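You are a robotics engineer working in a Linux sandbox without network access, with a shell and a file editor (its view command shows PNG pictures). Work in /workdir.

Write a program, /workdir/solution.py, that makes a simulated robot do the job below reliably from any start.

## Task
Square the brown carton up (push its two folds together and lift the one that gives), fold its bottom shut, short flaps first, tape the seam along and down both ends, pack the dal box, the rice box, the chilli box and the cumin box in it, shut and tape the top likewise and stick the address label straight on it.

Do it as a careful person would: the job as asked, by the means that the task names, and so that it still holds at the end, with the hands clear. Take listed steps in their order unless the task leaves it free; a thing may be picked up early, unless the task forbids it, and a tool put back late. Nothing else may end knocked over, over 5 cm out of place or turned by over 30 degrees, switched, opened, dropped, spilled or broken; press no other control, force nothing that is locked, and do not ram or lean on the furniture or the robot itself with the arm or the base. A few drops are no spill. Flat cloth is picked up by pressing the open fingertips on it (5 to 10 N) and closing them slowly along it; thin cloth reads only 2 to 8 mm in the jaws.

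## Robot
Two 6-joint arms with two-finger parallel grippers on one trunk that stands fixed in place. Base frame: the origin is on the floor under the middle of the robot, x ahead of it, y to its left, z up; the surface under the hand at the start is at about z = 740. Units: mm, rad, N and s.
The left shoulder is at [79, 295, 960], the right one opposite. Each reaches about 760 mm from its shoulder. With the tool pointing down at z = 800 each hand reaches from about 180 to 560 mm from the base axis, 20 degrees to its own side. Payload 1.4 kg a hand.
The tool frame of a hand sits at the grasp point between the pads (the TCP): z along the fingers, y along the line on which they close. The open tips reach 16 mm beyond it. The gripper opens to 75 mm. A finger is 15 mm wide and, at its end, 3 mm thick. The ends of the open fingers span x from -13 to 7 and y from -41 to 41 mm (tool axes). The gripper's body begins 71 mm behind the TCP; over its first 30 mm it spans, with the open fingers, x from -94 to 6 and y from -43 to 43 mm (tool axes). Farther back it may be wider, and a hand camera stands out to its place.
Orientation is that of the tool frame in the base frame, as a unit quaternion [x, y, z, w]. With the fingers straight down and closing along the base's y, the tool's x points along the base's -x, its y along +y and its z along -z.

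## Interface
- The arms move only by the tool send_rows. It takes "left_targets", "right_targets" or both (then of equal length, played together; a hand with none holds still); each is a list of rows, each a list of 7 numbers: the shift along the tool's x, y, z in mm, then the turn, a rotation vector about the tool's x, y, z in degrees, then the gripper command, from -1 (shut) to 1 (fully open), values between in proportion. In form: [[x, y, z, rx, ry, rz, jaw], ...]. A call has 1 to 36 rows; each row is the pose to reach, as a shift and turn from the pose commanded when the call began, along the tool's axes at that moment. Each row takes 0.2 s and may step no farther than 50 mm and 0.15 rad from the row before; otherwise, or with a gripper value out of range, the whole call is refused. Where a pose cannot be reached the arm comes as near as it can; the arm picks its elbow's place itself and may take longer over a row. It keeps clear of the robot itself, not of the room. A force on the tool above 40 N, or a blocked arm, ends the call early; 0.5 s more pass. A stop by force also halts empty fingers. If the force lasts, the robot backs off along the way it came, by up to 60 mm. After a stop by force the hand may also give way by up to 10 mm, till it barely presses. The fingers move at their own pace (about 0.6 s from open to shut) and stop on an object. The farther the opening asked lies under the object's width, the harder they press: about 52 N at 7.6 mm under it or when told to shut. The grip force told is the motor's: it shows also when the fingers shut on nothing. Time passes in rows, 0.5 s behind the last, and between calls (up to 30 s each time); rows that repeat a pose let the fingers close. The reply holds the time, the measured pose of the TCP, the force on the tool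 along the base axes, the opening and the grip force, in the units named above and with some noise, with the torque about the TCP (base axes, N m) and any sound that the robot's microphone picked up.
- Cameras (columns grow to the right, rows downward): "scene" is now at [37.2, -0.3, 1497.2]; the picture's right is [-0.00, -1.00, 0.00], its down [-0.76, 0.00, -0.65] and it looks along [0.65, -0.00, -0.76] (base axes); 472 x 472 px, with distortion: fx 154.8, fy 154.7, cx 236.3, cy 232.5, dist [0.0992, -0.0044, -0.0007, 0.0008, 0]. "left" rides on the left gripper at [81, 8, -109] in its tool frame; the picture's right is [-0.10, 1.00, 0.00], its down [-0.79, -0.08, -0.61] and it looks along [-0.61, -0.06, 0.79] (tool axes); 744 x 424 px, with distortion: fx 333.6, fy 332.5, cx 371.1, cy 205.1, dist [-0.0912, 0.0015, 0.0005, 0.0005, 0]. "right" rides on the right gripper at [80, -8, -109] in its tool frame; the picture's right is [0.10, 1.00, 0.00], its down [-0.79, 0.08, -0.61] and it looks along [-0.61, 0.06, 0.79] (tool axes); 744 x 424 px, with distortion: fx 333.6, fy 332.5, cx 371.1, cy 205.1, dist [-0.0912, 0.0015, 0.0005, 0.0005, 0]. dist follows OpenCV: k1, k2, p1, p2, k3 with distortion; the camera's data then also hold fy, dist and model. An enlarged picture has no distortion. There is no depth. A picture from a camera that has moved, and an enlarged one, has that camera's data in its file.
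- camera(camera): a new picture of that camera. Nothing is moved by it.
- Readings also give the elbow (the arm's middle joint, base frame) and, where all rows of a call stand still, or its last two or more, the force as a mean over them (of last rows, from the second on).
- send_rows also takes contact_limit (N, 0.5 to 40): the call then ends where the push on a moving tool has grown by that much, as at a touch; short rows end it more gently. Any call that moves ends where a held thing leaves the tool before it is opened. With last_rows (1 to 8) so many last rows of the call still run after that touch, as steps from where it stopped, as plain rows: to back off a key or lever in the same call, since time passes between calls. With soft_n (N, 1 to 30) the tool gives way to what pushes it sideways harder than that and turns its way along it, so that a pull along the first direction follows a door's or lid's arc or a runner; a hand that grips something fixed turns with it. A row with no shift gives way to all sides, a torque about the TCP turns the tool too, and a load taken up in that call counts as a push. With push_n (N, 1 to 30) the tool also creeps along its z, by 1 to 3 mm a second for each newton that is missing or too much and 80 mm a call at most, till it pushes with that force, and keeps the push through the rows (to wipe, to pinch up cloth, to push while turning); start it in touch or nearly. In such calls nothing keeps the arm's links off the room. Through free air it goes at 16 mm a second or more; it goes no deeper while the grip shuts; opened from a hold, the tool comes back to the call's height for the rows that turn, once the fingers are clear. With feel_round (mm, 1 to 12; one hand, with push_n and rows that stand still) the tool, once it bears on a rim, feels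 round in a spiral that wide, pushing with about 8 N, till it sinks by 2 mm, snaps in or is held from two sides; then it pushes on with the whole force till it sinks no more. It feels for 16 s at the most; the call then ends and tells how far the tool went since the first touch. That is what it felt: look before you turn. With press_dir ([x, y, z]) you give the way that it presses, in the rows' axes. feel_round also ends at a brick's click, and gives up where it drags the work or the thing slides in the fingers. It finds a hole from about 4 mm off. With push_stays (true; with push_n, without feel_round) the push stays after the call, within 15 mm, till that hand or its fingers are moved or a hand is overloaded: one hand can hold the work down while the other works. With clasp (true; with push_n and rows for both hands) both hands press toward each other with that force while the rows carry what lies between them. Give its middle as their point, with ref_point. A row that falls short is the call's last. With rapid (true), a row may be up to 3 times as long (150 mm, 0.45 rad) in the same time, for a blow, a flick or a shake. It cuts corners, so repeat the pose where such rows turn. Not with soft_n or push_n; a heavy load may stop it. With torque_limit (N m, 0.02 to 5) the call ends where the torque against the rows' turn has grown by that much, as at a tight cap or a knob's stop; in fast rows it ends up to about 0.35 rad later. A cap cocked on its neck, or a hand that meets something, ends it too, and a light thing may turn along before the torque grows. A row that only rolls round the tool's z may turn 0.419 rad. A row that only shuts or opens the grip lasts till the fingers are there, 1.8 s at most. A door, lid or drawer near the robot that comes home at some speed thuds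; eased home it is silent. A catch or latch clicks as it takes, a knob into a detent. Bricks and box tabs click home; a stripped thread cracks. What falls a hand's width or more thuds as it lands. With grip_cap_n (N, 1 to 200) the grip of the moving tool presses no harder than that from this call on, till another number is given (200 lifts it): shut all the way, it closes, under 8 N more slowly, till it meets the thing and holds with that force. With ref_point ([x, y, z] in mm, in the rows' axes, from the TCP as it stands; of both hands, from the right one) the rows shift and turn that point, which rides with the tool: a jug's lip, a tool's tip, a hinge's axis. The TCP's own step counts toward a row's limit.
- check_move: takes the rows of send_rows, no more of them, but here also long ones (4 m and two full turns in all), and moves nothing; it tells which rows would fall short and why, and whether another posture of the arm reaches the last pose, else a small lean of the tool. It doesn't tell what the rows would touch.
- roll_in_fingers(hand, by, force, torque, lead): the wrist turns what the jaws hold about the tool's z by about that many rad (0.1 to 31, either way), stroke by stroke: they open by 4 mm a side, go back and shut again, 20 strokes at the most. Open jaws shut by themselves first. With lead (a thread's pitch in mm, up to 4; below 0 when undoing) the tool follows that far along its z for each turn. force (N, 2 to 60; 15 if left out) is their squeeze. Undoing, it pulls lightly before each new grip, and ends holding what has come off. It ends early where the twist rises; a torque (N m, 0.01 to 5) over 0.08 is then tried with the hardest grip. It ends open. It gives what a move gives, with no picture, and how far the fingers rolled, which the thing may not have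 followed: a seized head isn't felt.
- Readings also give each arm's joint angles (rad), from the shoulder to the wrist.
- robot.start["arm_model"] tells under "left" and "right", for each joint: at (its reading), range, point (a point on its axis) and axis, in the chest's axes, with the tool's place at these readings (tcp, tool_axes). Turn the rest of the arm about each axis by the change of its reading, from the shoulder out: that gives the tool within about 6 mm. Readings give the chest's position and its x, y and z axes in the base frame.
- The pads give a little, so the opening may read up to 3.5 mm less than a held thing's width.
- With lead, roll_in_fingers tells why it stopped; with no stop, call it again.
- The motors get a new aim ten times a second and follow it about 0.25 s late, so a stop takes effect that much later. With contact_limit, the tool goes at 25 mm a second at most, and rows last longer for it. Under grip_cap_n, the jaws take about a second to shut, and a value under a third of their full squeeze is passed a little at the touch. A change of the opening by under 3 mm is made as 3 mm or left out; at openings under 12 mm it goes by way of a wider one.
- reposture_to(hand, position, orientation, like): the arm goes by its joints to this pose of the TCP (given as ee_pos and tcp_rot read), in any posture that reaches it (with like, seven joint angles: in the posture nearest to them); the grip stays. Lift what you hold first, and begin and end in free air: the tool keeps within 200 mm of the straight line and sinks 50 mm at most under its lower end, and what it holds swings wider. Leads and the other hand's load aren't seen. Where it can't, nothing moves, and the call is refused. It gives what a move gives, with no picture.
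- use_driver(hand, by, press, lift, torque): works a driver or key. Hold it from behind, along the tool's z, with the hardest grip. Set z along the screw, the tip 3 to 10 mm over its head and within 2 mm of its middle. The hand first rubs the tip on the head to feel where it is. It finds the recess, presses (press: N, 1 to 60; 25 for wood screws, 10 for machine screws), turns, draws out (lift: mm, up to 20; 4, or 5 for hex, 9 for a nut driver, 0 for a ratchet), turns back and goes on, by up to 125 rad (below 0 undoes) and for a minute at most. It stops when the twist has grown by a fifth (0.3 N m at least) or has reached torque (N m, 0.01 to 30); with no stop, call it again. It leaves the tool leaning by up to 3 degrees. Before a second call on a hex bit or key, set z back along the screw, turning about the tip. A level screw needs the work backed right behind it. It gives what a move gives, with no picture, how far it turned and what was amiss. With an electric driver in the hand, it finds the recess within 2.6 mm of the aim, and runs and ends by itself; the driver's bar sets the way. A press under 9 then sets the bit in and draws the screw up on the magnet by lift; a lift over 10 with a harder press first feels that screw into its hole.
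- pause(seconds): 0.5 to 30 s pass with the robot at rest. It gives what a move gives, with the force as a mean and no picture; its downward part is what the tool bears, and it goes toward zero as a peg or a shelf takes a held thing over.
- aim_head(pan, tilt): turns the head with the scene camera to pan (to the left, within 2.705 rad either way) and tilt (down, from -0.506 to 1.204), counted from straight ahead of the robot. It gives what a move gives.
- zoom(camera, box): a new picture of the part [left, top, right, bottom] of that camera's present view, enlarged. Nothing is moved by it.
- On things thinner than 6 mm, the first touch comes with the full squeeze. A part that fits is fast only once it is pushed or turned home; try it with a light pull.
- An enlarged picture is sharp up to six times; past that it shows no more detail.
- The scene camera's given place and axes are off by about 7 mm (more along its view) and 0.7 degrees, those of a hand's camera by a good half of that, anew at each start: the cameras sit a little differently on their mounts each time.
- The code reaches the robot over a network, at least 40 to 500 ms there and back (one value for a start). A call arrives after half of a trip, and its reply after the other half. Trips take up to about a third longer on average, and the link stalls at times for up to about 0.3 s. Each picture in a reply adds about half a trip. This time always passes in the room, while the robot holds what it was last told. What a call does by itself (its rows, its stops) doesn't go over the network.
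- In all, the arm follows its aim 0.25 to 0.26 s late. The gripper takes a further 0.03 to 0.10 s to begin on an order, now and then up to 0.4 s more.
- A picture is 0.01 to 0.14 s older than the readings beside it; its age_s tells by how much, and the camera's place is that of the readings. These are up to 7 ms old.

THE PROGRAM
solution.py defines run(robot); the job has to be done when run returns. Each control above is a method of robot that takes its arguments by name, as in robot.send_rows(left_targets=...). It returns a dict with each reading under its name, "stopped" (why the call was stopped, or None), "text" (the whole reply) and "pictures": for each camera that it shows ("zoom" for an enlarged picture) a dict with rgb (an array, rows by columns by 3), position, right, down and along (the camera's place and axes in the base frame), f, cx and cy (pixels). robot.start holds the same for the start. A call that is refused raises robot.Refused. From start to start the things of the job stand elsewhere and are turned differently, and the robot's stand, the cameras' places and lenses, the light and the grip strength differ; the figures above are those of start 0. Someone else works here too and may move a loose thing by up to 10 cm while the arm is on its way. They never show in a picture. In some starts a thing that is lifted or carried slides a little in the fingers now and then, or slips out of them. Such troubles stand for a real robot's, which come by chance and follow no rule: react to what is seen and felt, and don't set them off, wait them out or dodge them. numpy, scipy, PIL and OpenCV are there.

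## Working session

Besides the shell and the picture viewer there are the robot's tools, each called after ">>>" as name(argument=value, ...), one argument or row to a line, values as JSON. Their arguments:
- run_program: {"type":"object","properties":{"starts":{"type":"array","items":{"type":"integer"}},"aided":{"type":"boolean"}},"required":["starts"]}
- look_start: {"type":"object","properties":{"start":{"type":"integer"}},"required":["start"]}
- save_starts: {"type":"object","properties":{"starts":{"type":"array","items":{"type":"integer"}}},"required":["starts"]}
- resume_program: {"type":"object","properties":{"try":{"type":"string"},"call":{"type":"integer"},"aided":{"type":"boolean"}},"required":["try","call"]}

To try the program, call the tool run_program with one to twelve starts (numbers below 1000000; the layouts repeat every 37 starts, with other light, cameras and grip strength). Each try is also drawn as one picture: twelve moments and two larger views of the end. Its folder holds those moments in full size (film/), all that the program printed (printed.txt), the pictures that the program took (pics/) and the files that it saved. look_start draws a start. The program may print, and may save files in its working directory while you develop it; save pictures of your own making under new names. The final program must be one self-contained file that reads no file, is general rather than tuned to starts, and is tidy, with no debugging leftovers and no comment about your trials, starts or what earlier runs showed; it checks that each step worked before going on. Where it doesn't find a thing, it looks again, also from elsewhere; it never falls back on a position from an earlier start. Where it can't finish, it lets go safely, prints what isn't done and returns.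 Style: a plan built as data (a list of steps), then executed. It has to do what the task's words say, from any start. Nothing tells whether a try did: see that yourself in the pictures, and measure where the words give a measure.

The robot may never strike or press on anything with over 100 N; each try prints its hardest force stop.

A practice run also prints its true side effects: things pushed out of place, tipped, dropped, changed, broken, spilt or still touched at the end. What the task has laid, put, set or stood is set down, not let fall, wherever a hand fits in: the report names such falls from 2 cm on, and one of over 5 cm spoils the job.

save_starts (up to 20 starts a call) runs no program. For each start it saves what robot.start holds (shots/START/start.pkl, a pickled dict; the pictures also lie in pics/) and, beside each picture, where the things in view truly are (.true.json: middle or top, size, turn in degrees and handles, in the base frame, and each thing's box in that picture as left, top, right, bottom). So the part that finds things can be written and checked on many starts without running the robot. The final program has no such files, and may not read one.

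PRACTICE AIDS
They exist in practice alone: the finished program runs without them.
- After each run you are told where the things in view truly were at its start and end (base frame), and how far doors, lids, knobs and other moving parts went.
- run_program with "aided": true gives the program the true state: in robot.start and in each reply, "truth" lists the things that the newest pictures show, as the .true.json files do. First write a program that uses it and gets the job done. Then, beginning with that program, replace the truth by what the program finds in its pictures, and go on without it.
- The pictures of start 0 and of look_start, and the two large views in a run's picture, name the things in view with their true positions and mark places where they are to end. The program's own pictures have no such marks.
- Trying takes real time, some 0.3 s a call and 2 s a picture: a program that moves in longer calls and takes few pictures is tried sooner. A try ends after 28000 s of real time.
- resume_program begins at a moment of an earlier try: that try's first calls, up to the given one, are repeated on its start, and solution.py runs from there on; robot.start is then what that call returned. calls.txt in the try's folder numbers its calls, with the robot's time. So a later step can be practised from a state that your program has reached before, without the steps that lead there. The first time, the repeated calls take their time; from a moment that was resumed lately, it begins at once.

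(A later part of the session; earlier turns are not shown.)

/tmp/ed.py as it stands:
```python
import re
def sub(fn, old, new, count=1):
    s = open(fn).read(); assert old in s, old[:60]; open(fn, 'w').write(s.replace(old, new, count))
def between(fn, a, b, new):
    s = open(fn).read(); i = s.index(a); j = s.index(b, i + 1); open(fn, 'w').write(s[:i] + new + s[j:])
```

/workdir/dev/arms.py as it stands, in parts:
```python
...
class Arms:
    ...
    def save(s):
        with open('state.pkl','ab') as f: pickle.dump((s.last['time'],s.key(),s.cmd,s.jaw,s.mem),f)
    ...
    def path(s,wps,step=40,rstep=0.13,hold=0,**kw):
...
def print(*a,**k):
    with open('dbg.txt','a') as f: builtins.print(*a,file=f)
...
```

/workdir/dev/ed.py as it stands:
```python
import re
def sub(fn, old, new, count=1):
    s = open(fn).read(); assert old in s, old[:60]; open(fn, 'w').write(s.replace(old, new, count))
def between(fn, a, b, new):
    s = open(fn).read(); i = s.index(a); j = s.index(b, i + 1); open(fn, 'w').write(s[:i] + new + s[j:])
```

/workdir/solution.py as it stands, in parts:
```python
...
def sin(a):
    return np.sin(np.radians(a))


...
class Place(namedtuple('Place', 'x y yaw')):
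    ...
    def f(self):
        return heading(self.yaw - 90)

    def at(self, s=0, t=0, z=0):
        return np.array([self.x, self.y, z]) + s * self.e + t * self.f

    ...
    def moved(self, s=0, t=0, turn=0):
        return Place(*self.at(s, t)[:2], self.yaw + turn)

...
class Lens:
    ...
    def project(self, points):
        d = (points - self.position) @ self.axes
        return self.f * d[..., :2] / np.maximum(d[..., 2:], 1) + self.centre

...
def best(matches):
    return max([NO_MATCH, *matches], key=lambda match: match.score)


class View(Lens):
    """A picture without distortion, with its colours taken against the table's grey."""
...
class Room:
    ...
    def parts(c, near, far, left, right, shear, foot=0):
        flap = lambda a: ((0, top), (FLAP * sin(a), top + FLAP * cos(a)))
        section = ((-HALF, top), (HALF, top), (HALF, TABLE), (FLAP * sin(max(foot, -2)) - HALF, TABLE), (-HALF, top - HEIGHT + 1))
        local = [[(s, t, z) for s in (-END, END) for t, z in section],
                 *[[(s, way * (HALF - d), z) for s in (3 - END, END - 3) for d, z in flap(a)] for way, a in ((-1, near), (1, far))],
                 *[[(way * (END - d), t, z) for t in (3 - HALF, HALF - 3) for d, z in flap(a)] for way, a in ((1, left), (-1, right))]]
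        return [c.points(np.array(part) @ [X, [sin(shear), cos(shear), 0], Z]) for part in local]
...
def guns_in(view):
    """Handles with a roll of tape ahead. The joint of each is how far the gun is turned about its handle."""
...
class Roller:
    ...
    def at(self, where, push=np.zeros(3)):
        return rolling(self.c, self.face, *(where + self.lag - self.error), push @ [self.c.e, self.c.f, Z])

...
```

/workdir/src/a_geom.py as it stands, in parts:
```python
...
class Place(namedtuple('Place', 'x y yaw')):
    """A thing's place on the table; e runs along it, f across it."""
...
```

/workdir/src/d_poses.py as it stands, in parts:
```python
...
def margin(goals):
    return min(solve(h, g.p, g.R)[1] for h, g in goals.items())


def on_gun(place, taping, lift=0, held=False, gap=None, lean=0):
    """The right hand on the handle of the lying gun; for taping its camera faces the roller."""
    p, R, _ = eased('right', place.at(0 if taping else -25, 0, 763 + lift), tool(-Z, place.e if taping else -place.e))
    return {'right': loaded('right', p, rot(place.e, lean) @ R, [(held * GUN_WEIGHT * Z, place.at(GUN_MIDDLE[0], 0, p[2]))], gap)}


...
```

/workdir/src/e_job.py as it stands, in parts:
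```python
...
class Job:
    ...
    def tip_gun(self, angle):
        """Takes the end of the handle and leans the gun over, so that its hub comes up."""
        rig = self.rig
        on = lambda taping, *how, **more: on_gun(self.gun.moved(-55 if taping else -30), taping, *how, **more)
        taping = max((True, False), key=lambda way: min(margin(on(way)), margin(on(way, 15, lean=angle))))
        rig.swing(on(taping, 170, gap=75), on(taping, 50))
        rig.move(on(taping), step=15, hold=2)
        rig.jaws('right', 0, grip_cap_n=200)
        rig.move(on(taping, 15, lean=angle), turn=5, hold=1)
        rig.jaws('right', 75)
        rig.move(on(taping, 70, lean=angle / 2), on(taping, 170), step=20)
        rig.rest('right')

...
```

```bash
cd /workdir && cat > dev/off.py <<'EOF'
# offline helpers on the final build
import json,sys,importlib.util,numpy as np,cv2
from PIL import Image
def load(path='/workdir/solution.py'):
    spec=importlib.util.spec_from_file_location('S',path); S=importlib.util.module_from_spec(spec); spec.loader.exec_module(S); return S
def pic(f):
    d=json.load(open(f[:-4]+'.json')); d['rgb']=np.array(Image.open(f).convert('RGB'))
    for k in('position','right','down','along'): d[k]=np.array(d[k])
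    return d
EOF
python3 - <<'EOF'
import sys; sys.path.insert(0,'dev')
from off import *
S=load()
ims=[]
for n in (609,627,633,634,655,663):
    v=S.View(pic('runs/119_start123/pics/%d_zoom.png'%n))
    m=S.best(S.guns_in(v))
    print(n,round(m.score,2),np.round(m.place),m.joints)
    im=v.picture['rgb'].copy()
    edge=round(S.sin(m.joints)); face=1 if m.joints==0 else -1
    top = m.place.at(97, 0, 856 - 8 * edge) if edge else m.place.at(105, -15 * face, 797)
    cv2.circle(im,tuple(int(a) for a in v.project(top)),4,(0,255,0),-1)
    if m.joints!=0 or len(m.model.joints)==0:
        for part in m.model.parts(m.place.moved(-(88-95)*(m.joints==180))) if not m.model.joints else []:
            cv2.polylines(im,[cv2.convexHull(np.int32(v.project(part)))],True,(0,0,255),1)
    ims.append(cv2.resize(im,(480,480)))
Image.fromarray(np.vstack([np.hstack(ims[:3]),np.hstack(ims[3:])])).save('v/a.png')
EOF
```

```text
609 0.81 [ 532. -299.   60.] 90
627 0.82 [ 561. -347.   68.] 90
633 0.84 [ 465. -448.   68.] 90
634 0.83 [ 465. -448.   68.] 90
655 0.83 [ 513. -466.   70.] 90
663 0.82 [ 529. -471.   78.] 90
```

View /workdir/v/a.png

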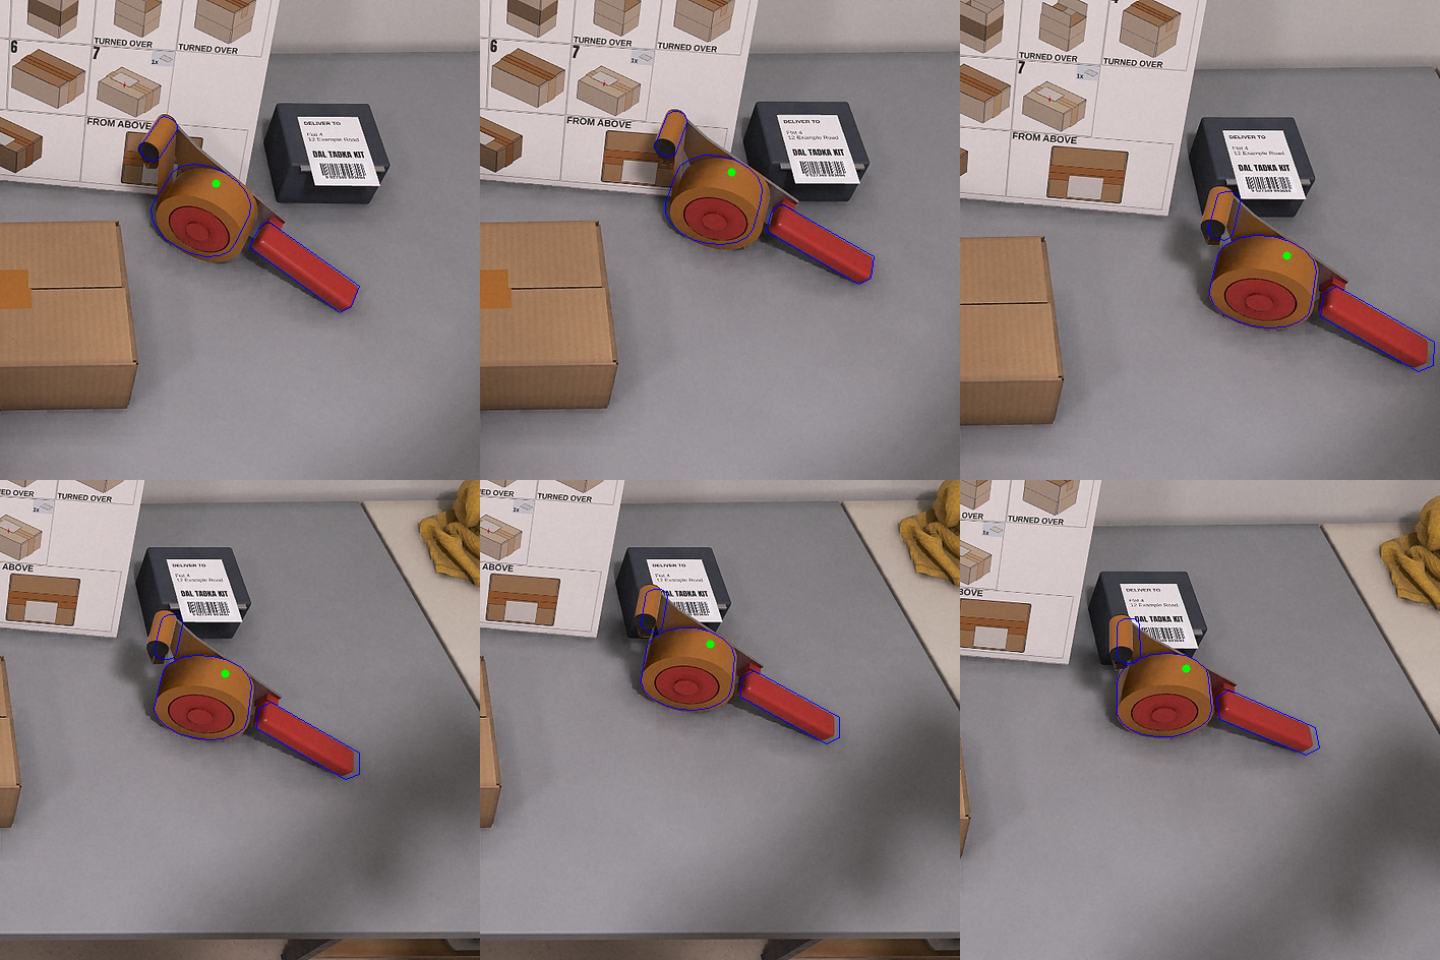

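```bash
cd /workdir && sed -n 60,145p src/a_geom.py && python3 - <<'EOF'
import sys; sys.path.insert(0,'dev')
from off import *
S=load()
from types import SimpleNamespace
for g in ((532,-299,60),(465,-448,68),(529,-471,78)):
    gun=S.Place(*g)
    for turn in (0,-30,-60,30,60):
        G=gun.moved(100,0,turn).moved(-100)
        on = lambda taping, *how, **more: S.on_gun(G.moved(-55 if taping else -30), taping, *how, **more)
        print(g,turn,[[round(S.margin(on(w,15,lean=a))) for a in (0,30,42,-42)] for w in (True,False)])
EOF
```

```text
    def e(self):
        return heading(self.yaw)

    @property
    def f(self):
        return heading(self.yaw - 90)

    def at(self, s=0, t=0, z=0):
        return np.array([self.x, self.y, z]) + s * self.e + t * self.f

    def points(self, local):
        return self.at() + np.asarray(local, float) @ [self.e, self.f, Z]

    def moved(self, s=0, t=0, turn=0):
        return Place(*self.at(s, t)[:2], self.yaw + turn)

    def toward(self, other, part):
        return Place(*(np.array(self) + part * (np.array(other) - np.array(self))))

    def distance(self, other):
        return np.hypot(self.x - other.x, self.y - other.y)

    def local(self, points):
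        d = np.asarray(points, float)[..., :2] - self[:2]
        return np.stack([d @ self.e[:2], d @ self.f[:2]], -1)


# ---------------------------------------------------------------- the arms' model

LOW = np.degrees([-2.583, -1.535, 0.035, -1.535, 0.035, -2.059])
HIGH = np.degrees([3.019, 2.059, 3.054, 1.535, 3.106, 2.059])
UPPER, FORE, KINK, LINK = 264.0, 252.25, 13.76, 73.9
WRIST_TO_TCP = np.array([44.0, 0, 166.5])
FINGERTIP = np.array([-3.0, 0, 16])
STIFFNESS = np.array([80, 80, 80, 10, 10, 10]) * 1000.0  # N mm per rad


def arm_base(hand):
    return np.array([60.0, 300 * SIDE[hand], 960])


def chain(hand, q):
    """TCP, tool axes and the (point, axis) of each joint."""
    s, base = SIDE[hand], arm_base(hand)
    plane = rot(Z, -s * q[0])
    along = lambda a: plane @ [sin(a), 0, cos(a)]
    pitch = q[1] + q[2] + q[3]
    shoulder = base + plane @ [20, 0, 0]
    elbow = shoulder + UPPER * along(q[1])
    fore = elbow + FORE * along(q[1] + q[2] - KINK)
    wrist = fore + LINK * along(pitch)
    link = plane @ rot(Y, pitch)
    R = link @ rot(X, -s * (q[4] - 90)) @ rot(Z, -s * q[5])
    joints = [(base, -s * Z), (shoulder, plane[:, 1]), (elbow, plane[:, 1]), (fore, plane[:, 1]),
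              (wrist, -s * link[:, 0]), (wrist, -s * R[:, 2])]
    return wrist + R @ WRIST_TO_TCP, R, joints


def solve(hand, p, R):
    """Joint angles for a pose, and the margin to the nearest limit (below 0: out of reach)."""
    s = SIDE[hand]
    wrist = p - R @ WRIST_TO_TCP - arm_base(hand)
    M = rot(Z, bearing(wrist)).T @ R
    pitch = wrap(np.degrees(np.arctan2(M[0, 2], M[2, 2])) - 135) + 135
    bend = -np.degrees(np.arcsin(np.clip(M[1, 2], -1, 1)))
    roll = bearing(((rot(Y, pitch) @ rot(X, bend)).T @ M)[:, 0])
    r, z = np.hypot(*wrist[:2]) - 20 - LINK * sin(pitch), wrist[2] - LINK * cos(pitch)
    span = np.hypot(r, z)
    elbow = np.degrees(np.arccos(np.clip((span ** 2 - UPPER ** 2 - FORE ** 2) / (2 * UPPER * FORE), -1, 1)))
    lift = np.degrees(np.arctan2(r, z) - np.arctan2(FORE * sin(elbow), UPPER + FORE * cos(elbow)))
    q = np.array([-s * bearing(wrist), lift, elbow + KINK, pitch - lift - elbow - KINK, 90 - s * bend, -s * roll])
    return q, min((q - LOW).min(), (HIGH - q).min(), (UPPER + FORE - span) / 2)


Goal = namedtuple('Goal', 'p R gap', defaults=[None])


def loaded(hand, p, R, loads, gap=None):
    """The command that keeps the soft arm at (p, R) while it exerts the (force, point) loads."""
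    q, margin = solve(hand, p, R)
    p0, R0, joints = chain(hand, q)
    torque = np.array([sum(np.cross(at - point, force) @ axis for force, at in loads) for point, axis in joints])
    p1, R1, _ = chain(hand, np.clip(q + np.degrees(torque / STIFFNESS), LOW + 1.5, HIGH - 1.5))
    return Goal(p1, R1, gap)


(532, -299, 60) 0 [[9, 0, 0, 9], [33, 0, 0, 55]]
(532, -299, 60) -30 [[1, 1, 1, 1], [42, 14, 2, 47]]
(532, -299, 60) -60 [[1, 1, 1, 1], [43, 48, 46, 16]]
(532, -299, 60) 30 [[6, 0, 0, 39], [5, 0, 0, 26]]
(532, -299, 60) 60 [[3, 0, 0, 52], [0, 0, 0, 1]]
(465, -448, 68) 0 [[39, 0, 0, 39], [28, 0, 0, 28]]
(465, -448, 68) -30 [[8, 13, 2, 5], [49, 8, 1, 34]]
(465, -448, 68) -60 [[1, 1, 1, 1], [54, 34, 22, 46]]
(465, -448, 68) 30 [[6, 0, 0, 60], [1, 0, 0, 1]]
(465, -448, 68) 60 [[9, 0, 0, 46], [1, 0, 0, 1]]
(529, -471, 78) 0 [[5, 0, 0, 46], [16, 0, 0, 19]]
(529, -471, 78) -30 [[18, 0, 0, 18], [39, 0, 0, 46]]
(529, -471, 78) -60 [[1, 1, 1, 1], [46, 15, 2, 49]]
(529, -471, 78) 30 [[5, 0, 0, 55], [0, 0, 0, 1]]
(529, -471, 78) 60 [[7, 0, 0, 31], [0, 0, 0, 1]]
```

```bash
cd /workdir && cat dev/b.sh dev/dbg.py dev/s2.sh; cat dev/clear.py | head -40; sed -n 1,18p src/d_poses.py
```

```text
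#!/bin/bash
# b.sh [last step] [extra.py]
cd /workdir
cat src/*.py dev/dbg.py dev/real.py dev/full.py $2 | sed "s/'LASTSTEP'/${1:-99}/; s/'FIRSTSTEP'/'${FIRST:-x}'/g" > solution.py
echo "raw_run = run; run = guarded(run)" >> solution.py
python3 -m pyflakes solution.py 2>/dev/null | grep -v redefinition | head
# ======== development hooks
import os, pickle, glob, builtins, traceback
np.set_printoptions(suppress=True, linewidth=200)
def log(*a):
    with open('dbg.txt', 'a') as f: builtins.print(*a, file=f)
def T(rig, name):
    for t in rig.state.get('truth', []):
        if t['name'] == name: return t
def cstate(rig):
    o = {}
    for t in rig.state.get('truth', []):
        n = t['name']
        if n.startswith('brown'):
            n = ''.join(w[0] for w in n.split()[2:]) or 'C'
            o[n] = t['now'] if 'now' in t else (t.get('centre', t.get('top')), t.get('yaw'), t.get('tilt'))
    return ' '.join('%s:%s' % (k, str(o[k]).replace('.0', '').replace(' ', '')) for k in (('i',) if 'i' in o else ('C',)) + ('lw','lbf','rbf','fbf','bbf','ltf','rtf','ftf','btf') if k in o and (k in 'iC' or min(abs(o[k]), abs(o[k] - 90)) > 2.2))
def rep(rig, tag='', hands=HANDS):
    o = []
    for h in hands:
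        p, R = rig.pose(h)
        if np.linalg.norm(p - REST[h].p) < 30: continue
        o.append('%s tip%s e%s F%s g%.0f' % (h[0], rig.tip(h).round().astype(int), (p - rig.aim[h].p).round().astype(int), np.round(rig.state[h + '_contact_force']).astype(int), rig.gap(h)))
    log('%s t=%.0f' % (tag, rig.state['time']), ' | '.join(o), cstate(rig))
_send, _call = Rig.send, Rig.call
def send(self, rows, options):
    for h in rows[0]:
        ms = [solve(h, *r[h][:2]) for r in rows]; k = int(np.argmin([m[1] for m in ms]))
        if ms[k][1] < 0.3: log('  !! reach', h, k, len(rows), rows[k][h].p.round(), ms[k][0].round(), round(ms[k][1], 1), [f.name + ':%d' % f.lineno for f in traceback.extract_stack()[-5:-2]])
    try: return _send(self, rows, options)
    finally: save_state(self)
def call(self, name, **a):
    if name == 'reposture_to': log('  !! resync', a['hand'], (self.pose(a['hand'])[0] - REST[a['hand']].p).round())
    r = _call(self, name, **a); NCALL[0] += 1
    extra = [l for l in r['text'].split('\n') if l and not l.startswith(('time','left_','right_','chest','head pan','left joints','right joints','stops so far'))]
    if name in ('send_rows', 'pause') and (extra or r['stopped']): log('  ##', round(r['time']), ' '.join(extra)[:330 if 'reach' in r['text'] else 70])
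    return r
Rig.send, Rig.call = send, call
JOB = [None]; NCALL = [0]
def key(s): return np.r_[s['left_ee_pos'], s['right_ee_pos']]
def save_state(rig):
    d = {k: v for k, v in vars(JOB[0]).items() if k not in ('rig', 'eyes', 'loads')}; E = JOB[0].eyes
    if JOB[0].spot is not None and not os.path.exists('rooms.pkl'): pickle.dump((E.edges.free, E.fixed.free, E.wide), open('rooms.pkl', 'wb'))
    e = {k: v for k, v in vars(E).items() if k not in ('rig', 'edges', 'fixed', 'wide') and not k.startswith('_')}
    with open('state2.pkl', 'ab') as f: pickle.dump((rig.state['time'], key(rig.state), pack(rig.aim), pack(d), pack(e)), f)
def pack(v):
    if isinstance(v, (Place, Goal, Box)): return ('@', type(v).__name__, tuple(v))
    if isinstance(v, dict): return {k: pack(x) for k, x in v.items()}
    if isinstance(v, list): return [pack(x) for x in v]
    return v
def unpack(v):
    if isinstance(v, tuple) and len(v) == 3 and isinstance(v[0], str) and v[0] == '@': return globals()[v[1]](*v[2])
    if isinstance(v, dict): return {k: unpack(x) for k, x in v.items()}
    if isinstance(v, list): return [unpack(x) for x in v]
    return v
def states(fn):
    with open(fn, 'rb') as f:
        while True:
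            try: yield pickle.load(f)
            except EOFError: return
HOME = None
def restore(job):
    JOB[0] = job; s = job.rig.state; best = None
    if s['time'] == 0: return
    mine = '*_start' + (re.findall(r'start(\d+)', os.getcwd()) or ['*'])[0]; cands = []; log('cwd', os.getcwd())
    for fn in glob.glob('/workdir/runs/%s/state2.pkl' % mine):
        cands += [(abs(s['time'] - e[0]) / 30 + np.abs(e[1] - key(s)).max() + 5 * (not e[3].get('done')) + 99 * (np.abs(np.subtract(e[3]['gun_home'][2][:2], HOME)).max() > 25 if HOME and e[3].get('gun_home') else 0), fn, e) for e in states(fn) if abs(s['time'] - e[0]) < 40]
    if cands: _, src, best = min(cands, key=lambda c: c[0])
    if best:
        job.rig.aim = unpack(best[2]); vars(job).update(unpack(best[3])); vars(job.eyes).update(unpack(best[4]))
        E = job.eyes; E.edges, E.fixed = Room.__new__(Room), Room.__new__(Room); E.edges.free, E.fixed.free, E.wide = pickle.load(open(src.replace('state2', 'rooms'), 'rb'))
    log('restored', best and best[0], s['time'])

def guarded(f):
    def run(robot):
        try: f(robot)
        except Exception: log(traceback.format_exc()[-200:].replace('\n', ' '))
        try: robot.camera(camera='scene')
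        except Exception: pass
    return run
#!/bin/bash
# s2.sh run_start step [maxchars]: compact log
W=${W:-200} /workdir/dev/st.sh $1 $2 | grep -v "^ *!! re\|^ *feel\|?eye tape" | sed -E 's/ F\[[^]]*\] g[0-9]+//g; s/ tip//g; s/; the commanded.*//; s/\(the readings.*//; s/,748\]/]/; s/a move ended early: //; s/approached as far as the arm can//; s/STOP pic [0-9]+ //' | grep -v "^ *## [0-9]* stopped" | tr '\n' ';' | cut -c1-${3:-2600}; echo
exec(open('/workdir/dev/kin.py').read()+open('/workdir/dev/arms.py').read()); import builtins; print=builtins.print
def arm_spheres(h,p,R,gap=0):
    q,m=ik(h,p,R); _,_,S,E,F,W=fk(h,q,True); o=[]
    for a,b,r in ((S,E,50),(E,F,47),(F,W,45)):
        o+=[[*(a+(b-a)*t),r] for t in np.linspace(0,1,8)]
    o+=[[*(p+R@x),3] for x in hand_pts(gap,h)]
    return np.array(o),m
def gpose(d,al,roller,beta=30,ug=-62):
    a=D(al); b=D(beta); u=-np.sin(a)*d-np.cos(a)*Z; v=np.cos(a)*d-np.sin(a)*Z; w=np.cross(v,u)
    return np.array(roller,float)+(ug-141)*u-33*v-6*w,frame(-w*np.cos(b)-u*np.sin(b),x=u),(u,v,w)
def gun_spheres(roller,ax):
    u,v,w=ax; P=lambda a,b,c=0:roller+(a-141)*u+(b-50)*v+c*w
    o=[[*P(a,17),20] for a in range(-140,-20,15)]+[[*P(34+45*np.cos(t),-7.5+45*np.sin(t),c),12] for t in np.arange(0,6.28,.4) for c in (-18,18)]+[[*P(141,50,c),13] for c in (-18,0,18)]
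    return np.array(o)
def sep(a,b): return (np.linalg.norm(a[:,None,:3]-b[None,:,:3],axis=2)-a[:,None,3]-b[None,:,3]).min()


# ---------------------------------------------------------------- how the hands meet the things

ROLLER = {1: np.array([196.0, 33, -6]), -1: np.array([203.0, -33, -6])}  # in the tool's axes, by the gun's face
ROLLER_RADIUS, ROLLER_SIDE, ROLLER_SAG = 12, 29, 8
GUN_MIDDLE, GUN_WEIGHT = np.array([70.0, 0, -6]), 3.8


def eased(hand, p, R, point=(0, 0, 0), room=0):
    """Goal with the point of the tool at p, tilted outward as far as the wrist needs, also to draw back by room."""
    across = heading(bearing(p - arm_base(hand)) - 90)
    goals = [Goal(p - tilted @ point, tilted) for tilted in (rot(across, a) @ R for a in range(0, 70, 3))]
    return next((g for g in goals if all(solve(hand, g.p - d * g.R[:, 2], g.R)[1] > 3 for d in {0, room})), goals[0])


def handiest(hand, tip, turns, enough):
    """The first of the turns that leaves the joints enough margin with the fingertips at tip, or else the best one."""
```

```bash
cd /workdir && cat dev/full.py | head -50; python3 - <<'EOF'
exec(open('dev/ed.py').read())
sub('src/e_job.py', '''        """Takes the end of the handle and leans the gun over, so that its hub comes up."""
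''', '''        """Takes the end of the handle and leans the gun over: so that its hub comes up, if the wrist allows that."""
''')
sub('src/e_job.py', '''        taping = max((True, False), key=lambda way: min(margin(on(way)), margin(on(way, 15, lean=angle))))
''', '''        ways = {(way, lean): min(margin(on(way)), margin(on(way, 15, lean=lean))) for way in (True, False) for lean in (angle, -angle)}
        taping, angle = max(ways, key=lambda way: (way[1] == angle and ways[way] > 4, ways[way]))
''')
EOF
sed -i "s/\[:330 if 'reach' in r\['text'\] else 70\]/[:330 if 'reach' in r['text'] or 'meet' in r['text'] else 70]/" dev/dbg.py; dev/b.sh 2
```

```text
print = lambda *a: log('>>', *a, *([] if isinstance(a[-1], (Trouble, str)) else ['Traceback', traceback.format_exc()[-400:].replace(chr(10), ' ')]))
def run(robot):
    job = Job(robot); restore(job); first = getattr(job, 'step', 0) + (0 if not hasattr(job, 'done') else job.done)
    if 'FIRSTSTEP'.isdigit(): first = int('FIRSTSTEP')
    for k, (what, step, *args) in list(enumerate(PLAN))[first:LAST if LAST > 0 else first - LAST]:
        job.step, job.done = k, 0
        log('==', k, what, 'call', NCALL[0], 't=%.0f' % job.rig.state['time'])
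        if not work(job, step, args):
            work(job, Job.back_off, []); log('== GAVE UP'); return
        if k == 0: log('== spot', np.round(job.spot), 'flat', np.round(job.flat_spot), 'park', np.round(job.gun_park))
        job.done = 1; job.rig.pause(0.5); save_state(job.rig)
    log('== END', 't=%.0f' % job.rig.state['time'])
LAST = int('LASTSTEP')
```

>>> run_program(
  starts=[131],
  aided=true,
)

```text
start 131: the program ran to its end; ended at 3 s after 4 calls; force stops 0; side effects: none; picture: runs/120_start131/film.png
truly, at the start (base frame, mm): dal box middle [292.0, 272.0, 773.0], turned -93.0 degrees; brown carton inside top [385.0, 90.0, 828.0], turned -122.0 degrees; rice box middle [362.0, 409.0, 773.0], turned 165.0 degrees; chilli box middle [222.0, 157.0, 770.0], turned 97.0 degrees; cumin box middle [649.0, 225.0, 770.0], turned 166.0 degrees; address label middle [647.0, -373.0, 815.0], turned -84.0 degrees; brown carton back bottom flap middle [253.0, -28.0, 752.0], turned to 0.0 degrees (shut 90.0, open 0.0); brown carton back wall middle [332.0, -78.0, 752.0], turned to 178.0 degrees (shut 90.0, open 0.0); brown carton left bottom flap middle [365.0, 144.0, 749.0], turned to 0.0 degrees (shut 90.0, open 0.0); brown carton back top flap middle [412.0, -127.0, 752.0], turned to 0.0 degrees (shut 90.0, open 0.0); brown carton front bottom flap middle [343.0, 116.0, 742.0], turned to 0.0 degrees (shut 90.0, open 0.0); brown carton left wall middle [441.0, 96.0, 749.0], turned to 2.0 degrees (shut 90.0, open 0.0); brown carton front top flap middle [502.0, 17.0, 742.0], turned to 0.0 degrees (shut 90.0, open 0.0); brown carton left top flap middle [517.0, 49.0, 749.0], turned to 0.0 degrees (shut 90.0, open 0.0)
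truly, at the end (base frame, mm): dal box middle [292.0, 272.0, 773.0], turned -93.0 degrees; brown carton inside top [385.0, 90.0, 828.0], turned -122.0 degrees; rice box middle [362.0, 409.0, 773.0], turned 165.0 degrees; chilli box middle [222.0, 157.0, 770.0], turned 97.0 degrees; cumin box middle [649.0, 225.0, 770.0], turned 166.0 degrees; address label middle [647.0, -373.0, 815.0], turned -84.0 degrees; brown carton back bottom flap middle [253.0, -28.0, 752.0], turned to 0.0 degrees (shut 90.0, open 0.0); brown carton back wall middle [332.0, -78.0, 752.0], turned to 178.0 degrees (shut 90.0, open 0.0); brown carton back top flap middle [412.0, -127.0, 752.0], turned to 0.0 degrees (shut 90.0, open 0.0); brown carton left bottom flap middle [365.0, 144.0, 749.0], turned to 0.0 degrees (shut 90.0, open 0.0); brown carton front bottom flap middle [343.0, 116.0, 742.0], turned to 0.0 degrees (shut 90.0, open 0.0); brown carton left wall middle [441.0, 96.0, 749.0], turned to 2.0 degrees (shut 90.0, open 0.0); brown carton front top flap middle [502.0, 17.0, 742.0], turned to 0.0 degrees (shut 90.0, open 0.0); brown carton left top flap middle [517.0, 49.0, 749.0], turned to 0.0 degrees (shut 90.0, open 0.0)
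truly, parts that move: brown carton back bottom flap turns from 90 (shut) to 0 (open) degrees: 0 at the start, 0 to 0 on the way, 0 at the end; brown carton back wall turns from 90 (shut) to 0 (open) degrees: 178 at the start, 178 to 178 on the way, 178 at the end; brown carton left bottom flap turns from 90 (shut) to 0 (open) degrees: 0 at the start, 0 to 0 on the way, 0 at the end; brown carton back top flap turns from 90 (shut) to 0 (open) degrees: 0 at the start, 0 to 0 on the way, 0 at the end; brown carton front bottom flap turns from 90 (shut) to 0 (open) degrees: 0 at the start, 0 to 0 on the way, 0 at the end; brown carton left wall turns from 90 (shut) to 0 (open) degrees: 2 at the start, 2 to 2 on the way, 2 at the end; brown carton front top flap turns from 90 (shut) to 0 (open) degrees: 0 at the start, 0 to 0 on the way, 0 at the end; brown carton left top flap turns from 90 (shut) to 0 (open) degrees: 0 at the start, 0 to 0 on the way, 0 at the end
```

```bash
cd /workdir && cat runs/120_start131/dbg.txt | cut -c1-600; cat dev/real.py | head -60; ls -la dev/real.py
```

```text
== 0 find the things call 0 t=0
>> Trouble: '<' not supported between instances of 'NoneType' and 'int' Traceback    ~~~~^^^^^^^^^^^^^^^^^   File "solution.py", line 1088, in survey     rig.move({h: eased(h, rig.pose(h)[0] + 40 * Z, rig.pose(h)[1]) for h in HANDS})     ~~~~~~~~^^^^^^^^^^^^^^^^^^^^^^^^^^^^^^^^^^^^^^^^^^^^^^^^^^^^^^^^^^^^^^^^^^^^^^^   File "solution.py", line 221, in move     if rows and done < 36:                 ^^^^^^^^^ TypeError: '<' not supported between instances of 'NoneType' and 'int' 
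>> Trouble: '<' not supported between instances of 'NoneType' and 'int' Traceback    ~~~~^^^^^^^^^^^^^^^^^   File "solution.py", line 1088, in survey     rig.move({h: eased(h, rig.pose(h)[0] + 40 * Z, rig.pose(h)[1]) for h in HANDS})     ~~~~~~~~^^^^^^^^^^^^^^^^^^^^^^^^^^^^^^^^^^^^^^^^^^^^^^^^^^^^^^^^^^^^^^^^^^^^^^^   File "solution.py", line 221, in move     if rows and done < 36:                 ^^^^^^^^^ TypeError: '<' not supported between instances of 'NoneType' and 'int' 
>> Trouble: '<' not supported between instances of 'NoneType' and 'int' Traceback    ~~~~^^^^^^^^^^^^^^^^^   File "solution.py", line 1088, in survey     rig.move({h: eased(h, rig.pose(h)[0] + 40 * Z, rig.pose(h)[1]) for h in HANDS})     ~~~~~~~~^^^^^^^^^^^^^^^^^^^^^^^^^^^^^^^^^^^^^^^^^^^^^^^^^^^^^^^^^^^^^^^^^^^^^^^   File "solution.py", line 221, in move     if rows and done < 36:                 ^^^^^^^^^ TypeError: '<' not supported between instances of 'NoneType' and 'int' 
== GAVE UP
def record(rig, name, info):
    pic = dict(list(rig.state['pictures'].values())[0]); pic['rgb'] = cv2.imencode('.png', pic['rgb'])[1]; E = JOB[0].eyes
    with open('looks.pkl', 'ab') as f: pickle.dump(dict(name=name, info=info, pic=pic, truth={t['name']: t for t in rig.state.get('truth', [])}, time=rig.state['time'], poses={h: rig.pose(h) for h in HANDS}, fix=E.fix, grey=E.grey), f)
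def truth_place(rig, what, yaw, shape=None):
    t = T(rig, {'carton': 'brown carton inside', 'tape gun': 'red tape gun', 'label': 'address label'}.get(what, what))
    if t is None: return None
    if what == 'carton':
        p = Place(*t['top'][:2], yaw + wrap(t['yaw'] - yaw, 180)); return p.moved(t=44.5) if shape == 'lying' else p
    if what == 'tape gun': return Place(*t['centre'][:2], yaw + wrap(t['yaw'] - yaw)).moved(*((-55, 17) if t['tilt'] < 90 else (-62, -17)))
    return Place(*t['centre'][:2], yaw + wrap(t['yaw'] + 90 * (what == 'label') - yaw, 180))
def compare(rig, what, place, note, shape=None, tol=7):
    tol += 8 * what.endswith('box')
    tp = place and truth_place(rig, what, place.yaw, shape); e = np.r_[tp.local(place.at()), place.yaw - tp.yaw].round() if tp else None
    with open('err.txt', 'a') as f: builtins.print(round(rig.state['time']), what, shape, note, place and np.round(place), e, file=f)
    if place is None or tp and (np.abs(e) > [tol, tol, 3]).any(): log('   ?eye', what, shape, note, place and np.round(place), 'err', e)
def patch_eyes():
    find, cm, bb, gb, cal, srch = Eyes.find, Eyes.carton, Eyes.box_below, Eyes.gun_below, Eyes.calibrate, Eyes.searches
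    def f(self, what, finder, guess, *a):
        m = find(self, what, finder, guess, *a); shape = getattr(self, '_shape', None) if what == 'carton' else None
        record(self.rig, what, ('scene', guess and tuple(guess), shape))
        if self.fix.any(): compare(self.rig, what, m.place, '%.2f %s' % (m.score, m.joints[1:] if isinstance(m.joints, Box) else np.round(m.joints)), shape)
        if guess and m.place.distance(guess) > 30: log('   moved', what, np.round(guess), np.round(m.place))
        return m
    def c(self, guess, shape): self._shape = shape; return cm(self, guess, shape)
    def b(self, name, guess):
        p = bb(self, name, guess); record(self.rig, name + ' box', ('left', tuple(guess), None)); compare(self.rig, name + ' box', p[0], 'hand %s' % str(p[1] and p[1][1:]), tol=14); return p
    def g(self, guess, spread):
        p = gb(self, guess, spread); record(self.rig, 'tape gun', ('right', tuple(guess), None)); compare(self.rig, 'tape gun', p, 'hand%d rise %d' % (spread, self.gun_rise), tol=14 + spread); return p
    def k(self): cal(self); log('   fix', self.fix.round(2))
    def s(self, z, hand):
        for n, v in enumerate(srch(self, z, hand)):
            if n or JOB[0].spot: log('   search', n, z, hand)
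            yield v
    Eyes.find, Eyes.carton, Eyes.box_below, Eyes.gun_below, Eyes.calibrate, Eyes.searches = f, c, b, g, k, s
patch_eyes()
def gun_true(rig):
    t = T(rig, 'red tape gun')
    if t is None or 'handles' not in t: return None
    p, R = rig.pose('right'); F = JOB[0].eyes.gun_face; u0, w0 = R[:, 0], -F * R[:, 2]; G0 = np.column_stack([u0, np.cross(u0, w0), w0]); c = np.array(t['centre'], float)
    def f(x):
        G = Rotation.from_rotvec(x).as_matrix() @ G0
        return np.r_[G @ [-93.5, 17, 0] - (t['handles'][0] - c), 1.5 * (np.degrees(np.arccos(G[2, 2])) - t['tilt']), (G[:2, 0] @ [-sin(t['yaw']), cos(t['yaw'])]) * 90, x * 2]
    G = Rotation.from_rotvec(least_squares(f, np.zeros(3)).x).as_matrix() @ G0
    return c + G @ [141, 50, 0], p + R @ ROLLER[F]
def grep(job, tag, pic=False):
    rig = job.rig
    if pic and PICS: job.eyes.zoom(job.carton.at(0, 0, 870), 260)
    rep(rig, tag)
    if 10 < rig.gap('right') < 35 and rig.pose('right')[0][2] > 900:
        g = gun_true(rig)
        if g: log('      roller true', truec(job).local(g[0]).round(), round(g[0][2]), 'err', (g[0] - g[1]).round())
def truec(job): return truth_place(job.rig, 'carton', job.carton.yaw) or job.carton
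PICS = True

_send2 = Rig.send
def send2(self, rows, options):
    try: _send2(self, rows, options)
    except Slipped: raise
    except Trouble:
        job = JOB[0]
-rw-r--r-- 1 agent agent 4771 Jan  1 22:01 dev/real.py
```

```bash
cd /workdir && sed -i 's/    try: _send2(self, rows, options)/    try: return _send2(self, rows, options)/' dev/real.py && tail -12 dev/real.py && dev/b.sh 3
```

```text
        job = JOB[0]
        if job.carton:
            job.eyes.zoom(job.carton.at(0, 0, 900), 300); grep(job, 'STOP pic %d goal %s' % (NCALL[0], {h[0]: g.p.round().astype(int).tolist() for h, g in rows[-1].items()}))
        raise
Rig.send = send2

_follow = Eyes.follow
def follow(self, guess, shape):
    p = _follow(self, guess, shape); record(self.rig, 'carton', ('scene', tuple(guess), shape)); compare(self.rig, 'carton', p, 'follow' + ' KEPT' * (p is guess), shape)
    if p is guess: log('   follow kept the guess')
    return p
Eyes.follow = follow
```

>>> run_program(
  starts=[131],
  aided=true,
)

```text
start 131: the program ran to its end; ended at 178 s after 141 calls; force stops 3, the hardest at 47 N; side effects: none; picture: runs/121_start131/film.png
truly, at the start (base frame, mm): dal box middle [292.0, 272.0, 773.0], turned -93.0 degrees; brown carton inside top [385.0, 90.0, 828.0], turned -122.0 degrees; rice box middle [362.0, 409.0, 773.0], turned 165.0 degrees; chilli box middle [222.0, 157.0, 770.0], turned 97.0 degrees; cumin box middle [649.0, 225.0, 770.0], turned 166.0 degrees; address label middle [647.0, -373.0, 815.0], turned -84.0 degrees; brown carton back bottom flap middle [253.0, -28.0, 752.0], turned to 0.0 degrees (shut 90.0, open 0.0); brown carton back wall middle [332.0, -78.0, 752.0], turned to 178.0 degrees (shut 90.0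, open 0.0); brown carton left bottom flap middle [365.0, 144.0, 749.0], turned to 0.0 degrees (shut 90.0, open 0.0); brown carton back top flap middle [412.0, -127.0, 752.0], turned to 0.0 degrees (shut 90.0, open 0.0); brown carton front bottom flap middle [343.0, 116.0, 742.0], turned to 0.0 degrees (shut 90.0, open 0.0); brown carton left wall middle [441.0, 96.0, 749.0], turned to 2.0 degrees (shut 90.0, open 0.0); brown carton front top flap middle [502.0, 17.0, 742.0], turned to 0.0 degrees (shut 90.0, open 0.0); brown carton left top flap middle [517.0, 49.0, 749.0], turned to 0.0 degrees (shut 90.0, open 0.0)
truly, at the end (base frame, mm): dal box middle [533.0, 430.0, 773.0], turned -51.0 degrees; brown carton inside top [393.0, 95.0, 829.0], turned -123.0 degrees; rice box middle [361.0, 458.0, 773.0], turned 174.0 degrees; chilli box middle [222.0, 157.0, 770.0], turned 97.0 degrees; cumin box middle [649.0, 225.0, 770.0], turned 166.0 degrees; address label middle [647.0, -373.0, 815.0], turned -84.0 degrees; red tape gun middle [409.0, -480.0, 769.0], turned -6.0 degrees
truly, parts that move: brown carton back bottom flap turns from 90 (shut) to 0 (open) degrees: 0 at the start, 0 to 0 on the way, 0 at the end; brown carton back wall turns from 90 (shut) to 0 (open) degrees: 178 at the start, 178 to 178 on the way, 178 at the end; brown carton left bottom flap turns from 90 (shut) to 0 (open) degrees: 0 at the start, 0 to 0 on the way, 0 at the end; brown carton back top flap turns from 90 (shut) to 0 (open) degrees: 0 at the start, 0 to 0 on the way, 0 at the end; brown carton front bottom flap turns from 90 (shut) to 0 (open) degrees: 0 at the start, 0 to 0 on the way, -0 at the end; brown carton left wall turns from 90 (shut) to 0 (open) degrees: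 2 at the start, 2 to 2 on the way, 2 at the end; brown carton front top flap turns from 90 (shut) to 0 (open) degrees: 0 at the start, 0 to 0 on the way, -0 at the end; brown carton left top flap turns from 90 (shut) to 0 (open) degrees: 0 at the start, 0 to 0 on the way, 0 at the end
```

```bash
cd /workdir && cat runs/121_start131/dbg.txt | cut -c1-420 | head -40
```

```text
== 0 find the things call 0 t=0
   agreement 0.79
   fix [-0.14 -0.15 -0.35 -1.96  4.79 -3.02]
== spot [444.  68.  97.] flat [441.  93.  97.] park [ 360. -500.   46.]
== 1 make room call 49 t=24
   ?eye rice box None hand (100, 50, 66) [360. 407. -10.] err [-2.  3.  5.]
   ?eye dal box None hand (100, 50, 66) [283. 247.  97.] err [-26.  -8.  10.]
   search 0 775 left
   ?eye dal box None hand (100, 50, 66) [295. 275.  92.] err [3. 3. 5.]
== 2 square the carton up call 81 t=92
raised -0 t=92  i:([385,90,828],-122,None)
  ## 100 right hand out of reach, approached as far as the arm can: row 6 (row 6: the arm would meet the robot's body; short by 6.0 mm and 0.017 rad)
  ## 101 right hand out of reach, approached as far as the arm can: row 1 (row 1: the arm would meet the robot's body; short by 27.0 mm and 0.087 rad)
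  ## 101 right hand out of reach, approached as far as the arm can: row 1 (row 1: the arm would meet the robot's body; short by 32.0 mm and 0.105 rad)
  ## 102 right hand out of reach, approached as far as the arm can: row 1 (row 1: the arm would meet the robot's body; short by 32.0 mm and 0.105 rad)
  ## 104 stopped in row 5 (right hand): the force on the tool passed its limit 
STOP pic 91 goal {'l': [395, 167, 744], 'r': [430, -152, 741]} t=104 l tip[469 119 766] e[0 0 0] F[0 0 0] g0 | r tip[ 304 -126  755] e[0 0 0] F[-3 -1  9] g0 i:([388,89,833],-123,None)
>> Trouble: a move ended early: stopped in row 5 (right hand): the force on the tool passed its limit at 47 N (the readings are from after the stop); the commanded pose is now the measured one
  !! resync right [-12.   2.   7.]
  !! resync left [ 3. -3. 11.]
raised 0 t=121  i:([389,91,828],-123,None)
  ## 129 right hand out of reach, approached as far as the arm can: row 7 (row 7: the arm would meet the robot's body; short by 9.0 mm and 0.035 rad)
  ## 129 right hand out of reach, approached as far as the arm can: row 1 (row 1: the arm would meet the robot's body; short by 35.0 mm and 0.105 rad)
  ## 130 right hand out of reach, approached as far as the arm can: row 1 (row 1: the arm would meet the robot's body; short by 32.0 mm and 0.105 rad)
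  ## 132 stopped in row 5 (right hand): the force on the tool passed its limit 
STOP pic 110 goal {'l': [395, 167, 744], 'r': [430, -152, 741]} t=132 l tip[469 119 765] e[0 0 0] F[ 0 -1  0] g0 | r tip[ 311 -126  756] e[0 0 0] F[-1 -1  5] g0 i:([389,90,833],-123,None)
>> Trouble: a move ended early: stopped in row 5 (right hand): the force on the tool passed its limit at 47 N (the readings are from after the stop); the commanded pose is now the measured one
  !! resync right [-3.  6.  8.]
  !! resync left [ 0. -0.  6.]
raised -1 t=149  i:([391,93,829],-123,None)
  ## 156 right hand out of reach, approached as far as the arm can: row 6 (row 6: the arm would meet the robot's body; short by 3.0 mm and 0.017 rad)
  ## 157 right hand out of reach, approached as far as the arm can: row 1 (row 1: the arm would meet the robot's body; short by 26.0 mm and 0.087 rad)
  ## 158 right hand out of reach, approached as far as the arm can: row 1 (row 1: the arm would meet the robot's body; short by 31.0 mm and 0.105 rad)
  ## 159 right hand out of reach, approached as far as the arm can: row 1 (row 1: the arm would meet the robot's body; short by 35.0 mm and 0.105 rad)
  ## 160 stopped in row 6 (right hand): the force on the tool passed its limit 
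STOP pic 130 goal {'l': [395, 167, 744], 'r': [430, -152, 741]} t=160 l tip[470 119 765] e[0 0 0] F[-1  0  0] g0 | r tip[ 309 -124  755] e[0 0 0] F[-1  0  4] g0 i:([392,92,833],-123,None)
>> Trouble: a move ended early: stopped in row 6 (right hand): the force on the tool passed its limit at 44 N (the readings are from after the stop); the commanded pose is now the measured one
  !! resync right [-7.  3.  9.]
  !! resync left [4. 2. 5.]
== GAVE UP
```

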